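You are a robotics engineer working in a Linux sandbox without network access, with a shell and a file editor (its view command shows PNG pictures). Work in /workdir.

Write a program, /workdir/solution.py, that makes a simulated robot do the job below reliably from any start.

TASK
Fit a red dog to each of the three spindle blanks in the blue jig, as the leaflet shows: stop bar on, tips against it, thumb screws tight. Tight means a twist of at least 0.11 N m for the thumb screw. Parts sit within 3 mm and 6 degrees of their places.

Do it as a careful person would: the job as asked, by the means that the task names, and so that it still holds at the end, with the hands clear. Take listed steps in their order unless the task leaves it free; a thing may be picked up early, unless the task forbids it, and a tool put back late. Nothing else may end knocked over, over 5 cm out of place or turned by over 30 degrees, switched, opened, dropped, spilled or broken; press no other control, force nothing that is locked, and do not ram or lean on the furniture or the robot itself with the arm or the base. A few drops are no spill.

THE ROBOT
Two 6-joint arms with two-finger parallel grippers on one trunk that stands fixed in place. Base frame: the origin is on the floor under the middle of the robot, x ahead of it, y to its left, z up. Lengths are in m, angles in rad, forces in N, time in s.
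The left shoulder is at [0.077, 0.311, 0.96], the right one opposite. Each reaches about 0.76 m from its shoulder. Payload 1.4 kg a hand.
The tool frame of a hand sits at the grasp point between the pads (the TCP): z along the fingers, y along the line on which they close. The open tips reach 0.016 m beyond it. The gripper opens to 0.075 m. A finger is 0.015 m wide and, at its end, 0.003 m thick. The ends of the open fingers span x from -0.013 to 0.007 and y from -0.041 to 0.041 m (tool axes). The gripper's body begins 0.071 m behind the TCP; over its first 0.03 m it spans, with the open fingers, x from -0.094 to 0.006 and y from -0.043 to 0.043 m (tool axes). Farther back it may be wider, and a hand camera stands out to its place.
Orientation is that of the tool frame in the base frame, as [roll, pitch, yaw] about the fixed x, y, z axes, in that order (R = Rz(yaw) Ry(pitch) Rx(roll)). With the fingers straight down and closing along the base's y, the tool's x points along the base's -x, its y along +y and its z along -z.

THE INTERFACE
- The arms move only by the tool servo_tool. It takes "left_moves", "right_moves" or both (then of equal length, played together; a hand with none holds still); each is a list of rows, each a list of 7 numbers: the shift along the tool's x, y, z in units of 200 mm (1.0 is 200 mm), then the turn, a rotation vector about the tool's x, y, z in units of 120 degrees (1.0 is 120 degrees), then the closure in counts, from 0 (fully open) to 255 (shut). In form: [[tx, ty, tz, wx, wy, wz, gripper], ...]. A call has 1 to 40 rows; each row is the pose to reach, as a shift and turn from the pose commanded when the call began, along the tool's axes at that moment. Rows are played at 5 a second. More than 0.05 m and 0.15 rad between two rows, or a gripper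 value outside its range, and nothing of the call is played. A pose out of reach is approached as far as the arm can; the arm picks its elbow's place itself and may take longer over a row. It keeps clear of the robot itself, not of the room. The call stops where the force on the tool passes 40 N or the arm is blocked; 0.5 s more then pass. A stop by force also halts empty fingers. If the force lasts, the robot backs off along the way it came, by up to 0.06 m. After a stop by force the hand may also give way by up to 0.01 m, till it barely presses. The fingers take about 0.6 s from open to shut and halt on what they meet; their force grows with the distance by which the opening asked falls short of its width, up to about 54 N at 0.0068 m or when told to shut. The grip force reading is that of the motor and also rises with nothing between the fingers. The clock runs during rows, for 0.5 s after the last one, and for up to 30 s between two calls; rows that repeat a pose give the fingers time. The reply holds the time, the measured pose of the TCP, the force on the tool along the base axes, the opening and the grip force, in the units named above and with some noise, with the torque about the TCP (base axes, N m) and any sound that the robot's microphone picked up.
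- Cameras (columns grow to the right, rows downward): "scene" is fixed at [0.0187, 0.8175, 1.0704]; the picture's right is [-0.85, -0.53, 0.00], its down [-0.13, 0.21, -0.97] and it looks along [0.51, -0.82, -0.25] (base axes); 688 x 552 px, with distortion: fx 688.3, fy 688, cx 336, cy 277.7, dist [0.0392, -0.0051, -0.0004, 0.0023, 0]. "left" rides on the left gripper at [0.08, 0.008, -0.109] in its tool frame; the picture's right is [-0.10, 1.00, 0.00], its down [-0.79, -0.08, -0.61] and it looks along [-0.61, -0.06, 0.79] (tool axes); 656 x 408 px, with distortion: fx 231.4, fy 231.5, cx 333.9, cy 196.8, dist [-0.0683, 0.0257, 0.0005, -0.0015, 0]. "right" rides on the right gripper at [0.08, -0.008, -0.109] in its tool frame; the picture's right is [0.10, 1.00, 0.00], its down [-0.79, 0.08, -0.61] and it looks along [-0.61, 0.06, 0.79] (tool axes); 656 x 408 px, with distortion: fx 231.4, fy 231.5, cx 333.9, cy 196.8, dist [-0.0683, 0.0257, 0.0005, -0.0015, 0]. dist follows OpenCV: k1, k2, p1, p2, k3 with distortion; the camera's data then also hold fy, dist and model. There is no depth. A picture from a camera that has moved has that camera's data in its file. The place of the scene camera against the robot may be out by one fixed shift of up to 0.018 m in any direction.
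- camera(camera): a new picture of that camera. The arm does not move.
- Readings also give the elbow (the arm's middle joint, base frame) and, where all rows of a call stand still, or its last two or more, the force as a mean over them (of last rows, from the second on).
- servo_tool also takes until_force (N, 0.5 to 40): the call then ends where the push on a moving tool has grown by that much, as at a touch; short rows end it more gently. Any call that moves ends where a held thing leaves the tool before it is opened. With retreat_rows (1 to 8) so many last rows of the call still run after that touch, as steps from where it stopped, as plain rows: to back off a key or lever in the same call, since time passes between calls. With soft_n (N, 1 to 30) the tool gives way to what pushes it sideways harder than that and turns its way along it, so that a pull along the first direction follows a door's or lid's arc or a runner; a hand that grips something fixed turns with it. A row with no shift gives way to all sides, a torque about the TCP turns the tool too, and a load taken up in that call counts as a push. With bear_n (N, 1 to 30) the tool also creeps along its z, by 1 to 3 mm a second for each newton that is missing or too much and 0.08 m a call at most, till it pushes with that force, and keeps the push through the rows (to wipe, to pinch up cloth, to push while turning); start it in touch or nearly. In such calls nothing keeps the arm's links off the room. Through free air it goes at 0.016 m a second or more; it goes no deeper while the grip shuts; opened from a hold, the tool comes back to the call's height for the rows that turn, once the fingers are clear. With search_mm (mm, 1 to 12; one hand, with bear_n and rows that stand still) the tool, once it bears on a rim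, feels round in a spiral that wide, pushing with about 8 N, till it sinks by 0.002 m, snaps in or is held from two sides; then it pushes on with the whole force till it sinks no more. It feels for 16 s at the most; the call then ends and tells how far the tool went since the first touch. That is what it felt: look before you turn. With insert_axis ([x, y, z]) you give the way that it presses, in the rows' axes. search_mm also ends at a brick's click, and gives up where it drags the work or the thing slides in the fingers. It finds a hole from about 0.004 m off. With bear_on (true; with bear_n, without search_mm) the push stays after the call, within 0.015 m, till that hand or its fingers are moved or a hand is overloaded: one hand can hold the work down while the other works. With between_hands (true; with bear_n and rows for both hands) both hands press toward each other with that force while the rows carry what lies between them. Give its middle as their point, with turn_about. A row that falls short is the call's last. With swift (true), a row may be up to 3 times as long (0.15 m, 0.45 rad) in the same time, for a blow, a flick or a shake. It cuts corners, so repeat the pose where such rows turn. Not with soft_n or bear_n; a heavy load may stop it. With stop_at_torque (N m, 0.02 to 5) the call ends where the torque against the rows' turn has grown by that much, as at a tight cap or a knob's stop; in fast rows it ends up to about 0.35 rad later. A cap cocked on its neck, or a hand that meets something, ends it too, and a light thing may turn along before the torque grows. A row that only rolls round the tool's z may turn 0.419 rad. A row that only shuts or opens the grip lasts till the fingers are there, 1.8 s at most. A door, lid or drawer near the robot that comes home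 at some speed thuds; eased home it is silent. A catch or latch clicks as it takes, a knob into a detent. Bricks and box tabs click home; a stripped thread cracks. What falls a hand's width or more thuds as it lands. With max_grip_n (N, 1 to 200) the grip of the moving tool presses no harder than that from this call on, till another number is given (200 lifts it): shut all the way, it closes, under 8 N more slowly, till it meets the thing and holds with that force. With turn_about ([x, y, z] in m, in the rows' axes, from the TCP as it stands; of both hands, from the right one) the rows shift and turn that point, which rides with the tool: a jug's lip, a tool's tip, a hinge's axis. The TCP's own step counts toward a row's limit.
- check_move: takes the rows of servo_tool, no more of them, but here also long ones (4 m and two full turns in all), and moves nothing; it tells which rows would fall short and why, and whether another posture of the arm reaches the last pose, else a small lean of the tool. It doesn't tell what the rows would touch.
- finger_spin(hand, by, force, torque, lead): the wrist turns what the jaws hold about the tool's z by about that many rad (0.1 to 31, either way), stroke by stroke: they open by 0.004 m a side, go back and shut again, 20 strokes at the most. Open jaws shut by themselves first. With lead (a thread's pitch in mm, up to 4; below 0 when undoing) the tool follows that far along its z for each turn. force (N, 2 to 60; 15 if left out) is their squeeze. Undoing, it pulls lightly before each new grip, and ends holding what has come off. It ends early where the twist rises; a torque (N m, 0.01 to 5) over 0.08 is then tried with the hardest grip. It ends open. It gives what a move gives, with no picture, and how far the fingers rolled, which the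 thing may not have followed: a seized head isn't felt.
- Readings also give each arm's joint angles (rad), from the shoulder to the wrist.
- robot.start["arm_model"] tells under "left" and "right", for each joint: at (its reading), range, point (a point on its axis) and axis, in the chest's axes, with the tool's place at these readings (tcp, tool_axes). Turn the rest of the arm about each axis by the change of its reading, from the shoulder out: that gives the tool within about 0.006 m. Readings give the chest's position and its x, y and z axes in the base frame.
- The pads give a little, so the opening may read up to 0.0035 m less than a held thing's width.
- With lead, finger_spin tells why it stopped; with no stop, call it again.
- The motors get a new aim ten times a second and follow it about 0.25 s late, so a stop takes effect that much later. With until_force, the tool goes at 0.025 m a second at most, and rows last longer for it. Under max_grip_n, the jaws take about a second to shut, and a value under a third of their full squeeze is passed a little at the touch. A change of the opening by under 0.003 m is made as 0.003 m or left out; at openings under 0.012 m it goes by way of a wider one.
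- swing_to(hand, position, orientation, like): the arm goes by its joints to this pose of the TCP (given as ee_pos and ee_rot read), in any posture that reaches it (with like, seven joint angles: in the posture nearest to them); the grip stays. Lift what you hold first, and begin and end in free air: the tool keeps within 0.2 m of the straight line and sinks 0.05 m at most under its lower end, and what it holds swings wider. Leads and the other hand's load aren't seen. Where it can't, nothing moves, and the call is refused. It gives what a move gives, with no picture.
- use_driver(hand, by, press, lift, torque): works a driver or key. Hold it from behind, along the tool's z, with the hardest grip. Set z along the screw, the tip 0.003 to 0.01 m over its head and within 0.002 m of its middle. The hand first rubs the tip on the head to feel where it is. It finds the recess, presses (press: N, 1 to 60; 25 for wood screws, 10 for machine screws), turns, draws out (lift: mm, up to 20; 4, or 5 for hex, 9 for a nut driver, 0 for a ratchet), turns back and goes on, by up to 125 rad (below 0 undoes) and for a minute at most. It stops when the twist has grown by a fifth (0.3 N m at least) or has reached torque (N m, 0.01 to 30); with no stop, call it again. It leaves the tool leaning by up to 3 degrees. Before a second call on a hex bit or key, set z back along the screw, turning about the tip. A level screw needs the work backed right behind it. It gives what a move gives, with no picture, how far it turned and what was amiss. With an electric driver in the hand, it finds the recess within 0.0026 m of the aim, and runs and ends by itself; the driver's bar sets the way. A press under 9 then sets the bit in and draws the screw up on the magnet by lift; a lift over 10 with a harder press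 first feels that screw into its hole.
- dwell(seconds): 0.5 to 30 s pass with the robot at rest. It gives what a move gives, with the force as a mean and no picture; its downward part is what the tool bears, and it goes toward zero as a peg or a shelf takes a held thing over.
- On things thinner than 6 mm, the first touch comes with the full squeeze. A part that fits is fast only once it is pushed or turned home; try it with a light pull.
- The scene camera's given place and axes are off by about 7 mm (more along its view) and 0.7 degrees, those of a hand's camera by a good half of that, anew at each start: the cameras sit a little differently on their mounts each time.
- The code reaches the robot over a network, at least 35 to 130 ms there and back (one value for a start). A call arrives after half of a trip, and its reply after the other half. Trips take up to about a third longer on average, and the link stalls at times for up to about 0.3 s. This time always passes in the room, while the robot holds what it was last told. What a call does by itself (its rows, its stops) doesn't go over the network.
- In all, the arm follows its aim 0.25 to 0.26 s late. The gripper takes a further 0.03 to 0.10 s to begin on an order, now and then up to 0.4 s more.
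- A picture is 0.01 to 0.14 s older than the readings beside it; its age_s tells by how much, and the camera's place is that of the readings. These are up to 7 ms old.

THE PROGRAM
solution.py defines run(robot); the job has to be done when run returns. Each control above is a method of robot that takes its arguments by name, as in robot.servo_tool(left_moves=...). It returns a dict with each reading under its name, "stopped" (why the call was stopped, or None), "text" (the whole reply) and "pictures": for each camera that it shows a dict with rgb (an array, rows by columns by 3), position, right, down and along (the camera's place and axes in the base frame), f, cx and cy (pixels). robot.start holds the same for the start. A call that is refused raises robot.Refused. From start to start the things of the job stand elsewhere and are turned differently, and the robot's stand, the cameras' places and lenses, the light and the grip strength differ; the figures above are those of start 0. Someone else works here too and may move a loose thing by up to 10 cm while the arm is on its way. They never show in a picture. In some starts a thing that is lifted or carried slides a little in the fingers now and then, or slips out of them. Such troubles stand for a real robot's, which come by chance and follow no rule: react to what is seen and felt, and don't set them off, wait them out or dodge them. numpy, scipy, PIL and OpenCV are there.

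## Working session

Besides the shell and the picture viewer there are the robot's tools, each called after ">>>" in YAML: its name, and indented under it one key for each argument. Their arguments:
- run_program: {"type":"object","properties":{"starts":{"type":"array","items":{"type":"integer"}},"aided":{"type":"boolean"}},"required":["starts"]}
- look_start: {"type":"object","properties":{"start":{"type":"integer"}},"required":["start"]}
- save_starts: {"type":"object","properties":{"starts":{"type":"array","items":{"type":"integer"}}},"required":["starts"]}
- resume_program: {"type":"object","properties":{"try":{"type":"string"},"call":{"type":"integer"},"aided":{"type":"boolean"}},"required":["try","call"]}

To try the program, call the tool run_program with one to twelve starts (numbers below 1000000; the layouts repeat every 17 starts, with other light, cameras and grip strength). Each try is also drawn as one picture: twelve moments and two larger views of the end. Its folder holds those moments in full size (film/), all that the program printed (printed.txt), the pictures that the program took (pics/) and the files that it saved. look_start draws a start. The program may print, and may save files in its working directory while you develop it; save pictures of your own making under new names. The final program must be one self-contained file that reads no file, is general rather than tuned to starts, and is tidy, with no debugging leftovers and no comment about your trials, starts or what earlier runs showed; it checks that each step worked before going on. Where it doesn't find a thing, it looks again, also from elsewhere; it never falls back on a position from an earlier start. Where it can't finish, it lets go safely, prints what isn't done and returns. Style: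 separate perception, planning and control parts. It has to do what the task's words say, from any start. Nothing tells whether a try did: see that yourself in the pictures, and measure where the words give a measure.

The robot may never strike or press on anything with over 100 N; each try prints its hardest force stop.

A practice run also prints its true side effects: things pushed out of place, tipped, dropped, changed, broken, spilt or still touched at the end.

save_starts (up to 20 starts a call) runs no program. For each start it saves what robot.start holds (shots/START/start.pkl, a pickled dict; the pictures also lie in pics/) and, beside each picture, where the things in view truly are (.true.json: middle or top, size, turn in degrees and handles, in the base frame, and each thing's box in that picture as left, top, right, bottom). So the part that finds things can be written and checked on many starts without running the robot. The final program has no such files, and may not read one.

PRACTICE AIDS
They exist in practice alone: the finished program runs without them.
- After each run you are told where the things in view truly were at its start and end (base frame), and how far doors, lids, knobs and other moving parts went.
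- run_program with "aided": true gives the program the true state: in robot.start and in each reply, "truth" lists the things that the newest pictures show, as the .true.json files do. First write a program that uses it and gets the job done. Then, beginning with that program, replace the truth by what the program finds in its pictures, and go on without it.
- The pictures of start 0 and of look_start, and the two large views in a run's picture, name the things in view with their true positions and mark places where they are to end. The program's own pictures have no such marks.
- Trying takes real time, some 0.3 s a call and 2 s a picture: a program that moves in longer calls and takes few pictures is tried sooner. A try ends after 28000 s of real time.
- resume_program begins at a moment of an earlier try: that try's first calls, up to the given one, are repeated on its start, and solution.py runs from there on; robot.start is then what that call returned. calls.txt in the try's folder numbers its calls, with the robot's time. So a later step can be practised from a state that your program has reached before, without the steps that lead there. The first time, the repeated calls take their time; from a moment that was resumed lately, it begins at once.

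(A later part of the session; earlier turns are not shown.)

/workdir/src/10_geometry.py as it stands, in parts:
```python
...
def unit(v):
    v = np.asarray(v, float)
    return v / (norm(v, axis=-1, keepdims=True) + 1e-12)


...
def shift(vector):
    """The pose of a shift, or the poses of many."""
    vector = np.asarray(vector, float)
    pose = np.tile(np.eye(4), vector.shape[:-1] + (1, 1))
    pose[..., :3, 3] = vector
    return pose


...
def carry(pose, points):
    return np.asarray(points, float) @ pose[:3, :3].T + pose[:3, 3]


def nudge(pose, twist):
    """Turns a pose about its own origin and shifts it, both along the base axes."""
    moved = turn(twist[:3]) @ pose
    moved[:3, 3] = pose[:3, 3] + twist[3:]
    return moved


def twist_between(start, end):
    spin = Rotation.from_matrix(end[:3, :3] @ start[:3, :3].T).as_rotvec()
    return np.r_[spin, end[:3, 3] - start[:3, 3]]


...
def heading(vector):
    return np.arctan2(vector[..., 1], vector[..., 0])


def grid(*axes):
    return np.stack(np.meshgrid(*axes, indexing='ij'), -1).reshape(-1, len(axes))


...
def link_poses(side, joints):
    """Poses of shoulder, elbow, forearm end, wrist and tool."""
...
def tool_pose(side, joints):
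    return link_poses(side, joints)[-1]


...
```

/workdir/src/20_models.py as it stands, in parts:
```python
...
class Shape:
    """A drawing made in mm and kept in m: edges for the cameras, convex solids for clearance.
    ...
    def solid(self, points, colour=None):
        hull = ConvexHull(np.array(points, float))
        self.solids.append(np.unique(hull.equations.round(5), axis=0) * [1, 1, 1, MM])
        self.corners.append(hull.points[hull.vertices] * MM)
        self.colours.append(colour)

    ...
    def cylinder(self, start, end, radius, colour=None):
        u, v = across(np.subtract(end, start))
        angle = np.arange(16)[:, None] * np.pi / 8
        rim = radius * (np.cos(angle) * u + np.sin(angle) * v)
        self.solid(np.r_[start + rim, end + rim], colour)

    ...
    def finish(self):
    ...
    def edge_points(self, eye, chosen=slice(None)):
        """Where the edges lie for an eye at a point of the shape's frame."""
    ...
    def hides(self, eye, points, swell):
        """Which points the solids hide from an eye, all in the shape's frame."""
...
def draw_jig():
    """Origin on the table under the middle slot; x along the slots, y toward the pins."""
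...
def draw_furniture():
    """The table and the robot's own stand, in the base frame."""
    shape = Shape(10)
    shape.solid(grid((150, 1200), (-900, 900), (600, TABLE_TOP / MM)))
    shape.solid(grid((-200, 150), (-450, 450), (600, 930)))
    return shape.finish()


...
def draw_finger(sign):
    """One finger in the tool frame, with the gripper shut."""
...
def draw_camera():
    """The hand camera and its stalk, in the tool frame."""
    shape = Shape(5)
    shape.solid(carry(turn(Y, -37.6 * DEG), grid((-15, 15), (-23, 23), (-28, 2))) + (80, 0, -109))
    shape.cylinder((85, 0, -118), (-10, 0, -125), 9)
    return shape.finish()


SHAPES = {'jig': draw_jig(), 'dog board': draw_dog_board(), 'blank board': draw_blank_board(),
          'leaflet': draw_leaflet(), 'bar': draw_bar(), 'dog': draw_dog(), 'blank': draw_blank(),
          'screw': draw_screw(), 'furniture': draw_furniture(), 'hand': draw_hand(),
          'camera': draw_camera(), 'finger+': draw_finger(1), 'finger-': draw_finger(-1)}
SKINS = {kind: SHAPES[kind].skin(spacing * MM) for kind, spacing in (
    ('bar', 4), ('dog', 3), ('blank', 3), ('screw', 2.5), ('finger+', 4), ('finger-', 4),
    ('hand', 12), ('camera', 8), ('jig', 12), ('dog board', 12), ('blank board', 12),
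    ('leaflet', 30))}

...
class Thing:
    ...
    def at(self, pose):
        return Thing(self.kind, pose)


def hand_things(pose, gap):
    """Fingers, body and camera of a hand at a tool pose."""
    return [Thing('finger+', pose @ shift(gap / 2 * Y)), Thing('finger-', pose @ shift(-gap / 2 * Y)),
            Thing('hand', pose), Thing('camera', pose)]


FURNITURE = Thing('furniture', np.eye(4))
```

```bash
cd /workdir/src && python3 - <<'E'
s=open('20_models.py').read()
s=s.replace('''SHAPES = {'jig': draw_jig(),''','''def draw_link(*points):
    shape = Shape(10)
    for start, end in zip(points, points[1:]):
        shape.cylinder(start, end, 42)
    return shape.finish()


SHAPES = {'jig': draw_jig(),''')
s=s.replace("""'camera': draw_camera(), 'finger+': draw_finger(1), 'finger-': draw_finger(-1)}""","""'camera': draw_camera(), 'finger+': draw_finger(1), 'finger-': draw_finger(-1),
          'upper arm': draw_link((0, 0, 0), (0, 0, 290)),
          'forearm': draw_link((-30, 0, 0), (50, 0, 60), (280, 0, 60)),
          'wrist': draw_link((0, 0, 20), (0, 0, -100))}""")
s=s.replace("""    ('leaflet', 30))}""","""    ('leaflet', 30), ('upper arm', 40), ('forearm', 30), ('wrist', 20))}""")
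s=s.replace('''FURNITURE = Thing(''','''def arm_things(side, joints, gap):
    *links, _, tool = link_poses(side, joints)
    return hand_things(tool, gap) + [Thing(kind, pose) for kind, pose
                                     in zip(('upper arm', 'forearm', 'wrist'), links)]


FURNITURE = Thing(''')
s=s.replace('''    """The table and the robot's own stand, in the base frame."""''','''    """The table, the robot's own stand and the cabinet to its right, in the base frame."""''')
s=s.replace('''(600, 930)))
''','''(600, 930)))
    shape.solid(grid((430, 1200), (-1200, -560), (600, 1100)))
''')
open('20_models.py','w').write(s)
E
cat > 30_vision.py <<'E'
# ======================================================================================
# Perception: pictures and outlines
# ======================================================================================

def stiffness(turns, shifts):
    """The weight matrix of a belief in a pose, from its standard deviations."""
    return np.diag(1 / np.r_[np.broadcast_to(turns, 3), np.broadcast_to(shifts, 3)] ** 2)


FREE = stiffness(20 * DEG, 15 * MM)
RESTING = stiffness(np.array([0.3, 0.3, 20]) * DEG, np.array([15, 15, 0.5]) * MM)
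FIXED = stiffness(0.001 * DEG, 0.001 * MM)
EDGE_NOISE = 1.0
SECTORS = 8


def colour_masks(image):
    red, green, blue = np.moveaxis(cv2.GaussianBlur(image, (0, 0), 0.7) + 2, -1, 0)
    top = np.maximum(np.maximum(red, green), blue)
    low = np.minimum(np.minimum(red, green), blue)
    yellow = (np.minimum(red, green) - blue > 0.45 * top) & (red > 0.95 * green) & (top > 25)
    scarlet = (red > 1.75 * green) & (red > 1.75 * blue) & (top > 25)
    grey = top - low < 0.25 * top
    return {'yellow': yellow, 'red': scarlet,
            'blue': (blue > 1.45 * red) & (blue > 1.12 * green) & (top > 25),
            'wood': (red > 1.08 * green) & (red > 1.3 * blue) & (top > 25) & ~yellow & ~scarlet,
            'white': grey & (top > 70), 'steel': top - low < 0.35 * top}


class Shot:
    """One picture of a hand camera, with the belief in where that camera was."""

    def __init__(self, picture, side, joints, gap, bystanders):
        self.side, self.joints, self.gap, self.bystanders = side, joints, gap, bystanders
        self.rgb = np.asarray(picture['rgb'], np.uint8)
        self.lens = np.array([[picture['f'], 0, picture['cx']],
                              [0, picture.get('fy', picture['f']), picture['cy']], [0, 0, 1.0]])
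        self.distortion = np.array(picture.get('dist', np.zeros(5)), float)
        self.pose, self.weight = np.eye(4), FIXED
        self.covered = np.zeros(self.rgb.shape[:2], bool)
        self.cache = {}

    @property
    def eye(self):
        return self.pose[:3, 3]

    def cached(self, key, make):
        if key not in self.cache:
            self.cache[key] = make()
        return self.cache[key]

    @property
    def image(self):
        return self.cached('image', lambda: self.rgb.astype(np.float32))

    def colour(self, name):
        return self.cached('colours', lambda: colour_masks(self.image))[name]

    def pixels(self, points, pose=None):
        """Pixels of base frame points; far outside the picture for those behind the lens."""
        pose = self.pose if pose is None else pose
        local = (points - pose[:3, 3]) @ pose[:3, :3]
        depth = np.maximum(local[..., 2], 1e-3)
        x, y = np.clip(local[..., 0] / depth, -2.5, 2.5), np.clip(local[..., 1] / depth, -2.5, 2.5)
        k1, k2, p1, p2, k3 = self.distortion
        r2 = x * x + y * y
        gain = 1 + r2 * (k1 + r2 * (k2 + r2 * k3))
        bent = np.stack([x * gain + 2 * p1 * x * y + p2 * (r2 + 2 * x * x),
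                         y * gain + p1 * (r2 + 2 * y * y) + 2 * p2 * x * y], -1)
        return np.where(local[..., 2:] > 0.015, bent * np.diag(self.lens)[:2] + self.lens[:2, 2], -1e4)

    def ray(self, pixel):
        flat = cv2.undistortPoints(np.array([[pixel]], float), self.lens, self.distortion).ravel()
        return unit(self.pose[:3, :3] @ np.r_[flat, 1])

    def cells(self, pixels):
        """Row and column of each pixel, and whether it is in the open part of the picture."""
        height, width = self.covered.shape
        column = np.clip(np.rint(pixels[..., 0]), 0, width - 1).astype(int)
        row = np.clip(np.rint(pixels[..., 1]), 0, height - 1).astype(int)
        inside = (column > 2) & (column < width - 3) & (row > 2) & (row < height - 3)
        return row, column, inside & ~self.covered[row, column]

    def silhouette(self, things, swell):
        """The pixels that some things take up, widened by a number of pixels."""
        mask = np.zeros(self.covered.shape, np.uint8)
        for thing in things:
            points, owners = SKINS[thing.kind]
            pixels = self.pixels(carry(thing.pose, points))
            for owner in range(owners.max() + 1):
                part = pixels[(owners == owner) & (np.abs(pixels).max(1) < 900)]
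                if len(part) > 2:
                    cv2.fillConvexPoly(mask, cv2.convexHull(part.round().astype(np.int32)), 1)
        disc = cv2.getStructuringElement(cv2.MORPH_ELLIPSE, (2 * swell + 1,) * 2)
        return cv2.dilate(mask, disc) > 0

    def edge_maps(self, slack):
        """For each sector of directions: is there an edge that way within some pixels?"""
        def make():
            smooth = cv2.GaussianBlur(self.image, (0, 0), 0.8)
            du, dv = cv2.Sobel(smooth, -1, 1, 0) / 8, cv2.Sobel(smooth, -1, 0, 1) / 8
            angles = np.arange(SECTORS) * np.pi / SECTORS
            slopes = [norm(du * np.float32(np.cos(a)) + dv * np.float32(np.sin(a)), axis=2)
                      for a in angles]
            disc = cv2.getStructuringElement(cv2.MORPH_ELLIPSE, (2 * slack + 1,) * 2)
            maps = []
            for k, slope in enumerate(slopes):
                sharp = np.maximum(slope - slopes[k - SECTORS // 2] - 0.5, 0)
                maps.append(cv2.GaussianBlur(cv2.dilate(sharp / (sharp + 4), disc), (0, 0),
                                             0.5 + slack / 2))
            return (255 * np.array(maps)).astype(np.uint8)
        return self.cached(slack, make)

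    def find_edges(self, pixels, normals, reach):
        """The offset along each normal to the likeliest edge, and that edge's clarity."""
        steps = np.arange(-reach - 1.5, reach + 1.51, 0.5)
        tangents = normals @ [[0, -1], [1, 0]]
        profile = 0
        for aside in (-1, 0, 1):
            spots = (pixels + aside * tangents)[:, None] + steps[:, None] * normals[:, None]
            profile = profile + cv2.remap(self.image, spots.astype(np.float32), None,
                                          cv2.INTER_CUBIC, borderMode=cv2.BORDER_REPLICATE) / 3
        slope = norm(profile[:, 3:] - profile[:, :-3], axis=2) / 1.5
        middles = (steps[4:-1] + steps[1:-4]) / 2
        before, here, after = slope[:, :-2], slope[:, 1:-1], slope[:, 2:]
        offsets = middles + 0.25 * (before - after) / np.minimum(before - 2 * here + after, -1e-6)
        merit = ((here >= before) & (here > after) & (here > 2)) * here / (here + 12)
        merit = merit * np.exp(-0.5 * (middles / (0.8 * reach)) ** 2)
        best = np.arange(len(pixels)), merit.argmax(1)
        found = merit[best] > 0
        return np.where(found, offsets[best], 0), found * here[best] ** 2 / (here[best] ** 2 + 64)


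def unhidden(eye, points, things):
    """Which points can be seen from an eye past some things."""
    seen = np.ones(len(points), bool)
    for thing in things:
        rays = points[seen] - eye
        to_middle = thing.middle - eye
        along = np.clip(rays @ to_middle / (np.sum(rays ** 2, axis=1) + 1e-12), 0, 1)
        if (norm(along[:, None] * rays - to_middle, axis=1) < thing.shape.size).any():
            back = inv(thing.pose)
            swell = 0.7 * MM if thing.kind.startswith('finger') else -0.15 * MM
            seen[seen] = ~thing.shape.hides(carry(back, eye), carry(back, points[seen]), swell)
    return seen


def outline(shot, view, thing, blockers, crop=True):
    """A thing's visible edge points from a camera pose, with their pixels, normals and strokes."""
    eye = view[:3, 3]
    points = carry(thing.pose, thing.shape.edge_points(carry(inv(thing.pose), eye)))
    pixels = shot.pixels(points, view)
    chosen = np.nonzero(shot.cells(pixels)[2] if crop else pixels[:, 0] > -1e3)[0]
    chosen = chosen[unhidden(eye, points[chosen], [thing] + blockers)]
    ahead = points[chosen] + 1e-4 * thing.shape.directions[chosen] @ thing.pose[:3, :3].T
    normals = unit(shot.pixels(ahead, view) - pixels[chosen]) @ [[0, 1], [-1, 0]]
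    return points[chosen], pixels[chosen], normals, thing.shape.numbers[chosen]


def uncrowded(pixels, normals, strokes):
    """Which edge points have no other edge running close beside them."""
    clear = np.ones(len(pixels), bool)
    if len(pixels):
        pairs = cKDTree(pixels).query_pairs(4.0, output_type='ndarray')
        a, b = np.r_[pairs, pairs[:, ::-1]].T
        step = pixels[b] - pixels[a]
        beside = np.abs(np.sum(step * normals[a], axis=1))
        parallel = np.abs(np.sum(normals[a] * normals[b], axis=1)) > 0.8
        clear[a[(strokes[a] != strokes[b]) & parallel & (beside > 0.3) & (beside < 2.2)
                & (np.sum(step ** 2, axis=1) - beside ** 2 < 4)]] = False
    return clear


@dataclass
class Fit:
    """Poses and weights of the shots and then the things, and how well each thing matched."""
    poses: list
    weights: list
    match: np.ndarray
    support: np.ndarray


def align(shots, things, weights, scenery=(), reaches=(5, 3, 2, 2), shot_weights=None):
    """Moves the cameras and the things, against the weights of their present poses, until the
    things' outlines lie on the edges in the pictures. The scenery only blocks the view."""
    beliefs = [body.pose for body in list(shots) + list(things)]
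    poses = list(beliefs)
    size = 6 * len(poses)
    prior = np.zeros((size, size))
    for k, weight in enumerate(list(shot_weights or [s.weight for s in shots]) + list(weights)):
        prior[6 * k:6 * k + 6, 6 * k:6 * k + 6] = weight
    for reach in reaches:
        placed = [thing.at(pose) for thing, pose in zip(things, poses[len(shots):])]
        blocks = []
        for (s, shot), (t, thing) in itertools.product(enumerate(shots), enumerate(placed)):
            blockers = placed[:t] + placed[t + 1:] + list(scenery) + shot.bystanders
            points, pixels, normals, strokes = outline(shot, poses[s], thing, blockers)
            if reach < 3:
                kept = uncrowded(pixels, normals, strokes)
                points, pixels, normals = points[kept], pixels[kept], normals[kept]
            if len(points) < 3:
                continue
            slope = np.stack([np.sum((shot.pixels(points + 1e-5 * axis, poses[s]) - pixels)
                                     * normals, axis=1) / 1e-5 for axis in (X, Y, Z)], 1)
            effect = np.c_[-np.cross(points - poses[s][:3, 3], slope), -slope,
                           np.cross(points - thing.pose[:3, 3], slope), slope]
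            first = 6 * (len(shots) + t)
            blocks.append((t, np.r_[6 * s:6 * s + 6, first:first + 6], effect,
                           *shot.find_edges(pixels, normals, reach)))
        pull = prior @ np.concatenate([twist_between(*pair) for pair in zip(poses, beliefs)])
        step = np.zeros(size)
        for width in reach / np.array([1, 2, 3, 4]):
            total, push = prior.copy(), pull.copy()
            for _, columns, effect, offsets, clarity in blocks:
                trust = clarity / (1 + ((offsets - effect @ step[columns]) / width) ** 2) ** 2
                weighted = effect.T * trust / EDGE_NOISE ** 2
                total[np.ix_(columns, columns)] += weighted @ effect
                push[columns] += weighted @ offsets
            step = np.linalg.solve(total, push)
        poses = [nudge(pose, twist) for pose, twist in zip(poses, step.reshape(-1, 6))]
    hits, support = np.zeros(len(things)), np.zeros(len(things))
    for t, columns, effect, offsets, clarity in blocks:
        hits[t] += np.sum((np.abs(offsets - effect @ step[columns]) < 0.8) & (clarity > 0.1))
        support[t] += len(offsets)
    spread = inv(total)
    return Fit(poses, [inv(spread[k:k + 6, k:k + 6]) for k in range(0, size, 6)],
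               hits / np.maximum(support, 1), support)


def painted_points(shot, thing, blockers):
    """Visible points of a thing's coloured faces, by colour."""
    points, owners = SKINS[thing.kind]
    points = carry(thing.pose, points)
    colours = np.array(thing.shape.colours)[owners]
    seen = unhidden(shot.eye, points, [thing] + blockers)
    return {name: points[seen & (colours == name)] for name in set(thing.shape.colours) - {None}}


def colour_match(shots, thing, scenery):
    """The share of a thing's visible surface that has its colour, and the points behind it."""
    hits = count = 0
    for shot in shots:
        for name, points in painted_points(shot, thing, scenery + shot.bystanders).items():
            row, column, inside = shot.cells(shot.pixels(points))
            hits += np.sum(shot.colour(name)[row, column] & inside)
            count += inside.sum()
    return hits / max(count, 1), count


def rate_guesses(shots, thing, offsets, scenery, slack):
    """How well a thing matches the pictures when it is shifted by each of some offsets."""
    edge_sum, edge_count, colour_sum, colour_count = np.zeros((4, len(offsets)))
    for shot in shots:
        blockers = scenery + shot.bystanders
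        points, _, normals, _ = outline(shot, shot.pose, thing, blockers, crop=False)
        thin = slice(None, None, len(points) // 150 + 1)
        sector = np.rint(heading(normals[thin]) / np.pi * SECTORS).astype(int) % SECTORS
        row, column, inside = shot.cells(shot.pixels(points[thin] + offsets[:, None]))
        edge_sum += np.sum(shot.edge_maps(slack)[sector, row, column] * inside, axis=1) / 255
        edge_count += inside.sum(1)
        for name, points in painted_points(shot, thing, blockers).items():
            thin = slice(None, None, len(points) // 80 + 1)
            row, column, inside = shot.cells(shot.pixels(points[thin] + offsets[:, None]))
            colour_sum += np.sum(shot.colour(name)[row, column] & inside, axis=1)
            colour_count += inside.sum(1)
    return edge_sum / (edge_count + 15) + 0.6 * colour_sum / (colour_count + 8)
E
cat > 35_calibration.py <<'E'
# ======================================================================================
# Perception: where the hands and their cameras truly are
# ======================================================================================

def picture_pose(picture):
    """The camera pose that the motors' readings give."""
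    axes = np.array([picture['right'], picture['down'], picture['along']], float).T
    pose = shift(picture['position'])
    pose[:3, :3] = Rotation.from_matrix(axes).as_matrix()
    return pose


def read_pose(reply, side):
    pose = shift(reply[side + '_ee_pos'])
    pose[:3, :3] = Rotation.from_euler('xyz', reply[side + '_ee_rot']).as_matrix()
    return pose


ROUGH_CAMERA = stiffness(3 * DEG, 12 * MM)
CAMERA_SCATTER = stiffness(0.25 * DEG, 0.9 * MM)


class Calibration:
    """The offsets of one arm's joint readings and the true seat of its camera."""

    def __init__(self, side, start):
        self.side = side
        self.given_mount = inv(read_pose(start, side)) @ picture_pose(start['pictures'][side])
        self.mount = self.finger_mount = self.given_mount
        self.mount_weight = stiffness(0.6 * DEG, 4 * MM)
        self.offsets = np.zeros(6)
        self.sightings = []

    def tool(self, joints):
        return tool_pose(self.side, joints + self.offsets)

    def place(self, shot):
        """Sets a shot's camera pose by the arm's readings, and marks what the hand covers."""
        tool = self.tool(shot.joints)
        shot.pose = tool @ self.mount
        shot.weight = CAMERA_SCATTER if len(self.sightings) > 2 else ROUGH_CAMERA
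        shot.covered = shot.silhouette(hand_things(tool, shot.gap)[:3], 2)

    def fit_mount(self, shots):
        """Finds the camera's seat from the edges of the fingers; tells how well they matched."""
        best = None
        for offset in grid(*[(-4 * MM, 0, 4 * MM)] * 3):
            mount, weight, match = shift(offset) @ self.given_mount, self.mount_weight, 0
            for shot in shots:
                shot.pose, shot.covered = mount, np.zeros_like(shot.covered)
                fingers = hand_things(np.eye(4), shot.gap)[:2]
                fit = align([shot], fingers, [FIXED] * 2, shot_weights=[weight])
                mount, weight, match = fit.poses[0], fit.weights[0], match + fit.match.mean()
            if best is None or match > best[0]:
                best = match, mount, weight
        match, self.finger_mount, self.mount_weight = best
        self.mount = self.finger_mount
        return match / len(shots)


def calibrate(calibrations):
    """Fits joint offsets and camera seats to all sightings of the things that lie on the table.

    A sighting is the joint readings, the thing, its pose from the camera and that pose's weight.
    """
    marks = list({id(s[1]): s[1] for c in calibrations for s in c.sightings}.values())
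    roots = [[np.linalg.cholesky(inv(inv(weight) + inv(CAMERA_SCATTER))).T
              for *_, weight in c.sightings] for c in calibrations]

    def unpack(values):
        arms = [(own[:6], nudge(c.finger_mount, own[6:]))
                for c, own in zip(calibrations, values[:24].reshape(2, 12))]
        return arms, [nudge(mark.pose, np.r_[0, 0, yaw, x, y, 0])
                      for mark, (yaw, x, y) in zip(marks, values[24:].reshape(-1, 3))]

    def residuals(values):
        arms, poses = unpack(values)
        rows = [values[24:] / 0.1]
        for c, (offsets, mount), own, own_roots in zip(calibrations, arms,
                                                       values[:24].reshape(2, 12), roots):
            loose = inv(inv(c.mount_weight) + inv(stiffness(0.1 * DEG, 0.3 * MM)))
            rows += [offsets / (2.5 * DEG), np.linalg.cholesky(loose).T @ own[6:]]
            if c.sightings:
                views = tool_pose(c.side, np.array([s[0] for s in c.sightings]) + offsets) @ mount
                rows += [root @ twist_between(poses[marks.index(mark)] @ inv(seen), view)
                         for (_, mark, seen, _), view, root in zip(c.sightings, views, own_roots)]
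        return np.concatenate(rows)

    guess = np.zeros(24 + 3 * len(marks))
    guess[:6], guess[12:18] = (c.offsets for c in calibrations)
    arms, poses = unpack(least_squares(residuals, guess, loss='soft_l1', f_scale=2.0,
                                       x_scale=0.01, max_nfev=12).x)
    for c, (offsets, mount) in zip(calibrations, arms):
        c.offsets, c.mount = offsets, mount
    for mark, pose in zip(marks, poses):
        mark.pose = pose
E
```

```text
(no output)
```

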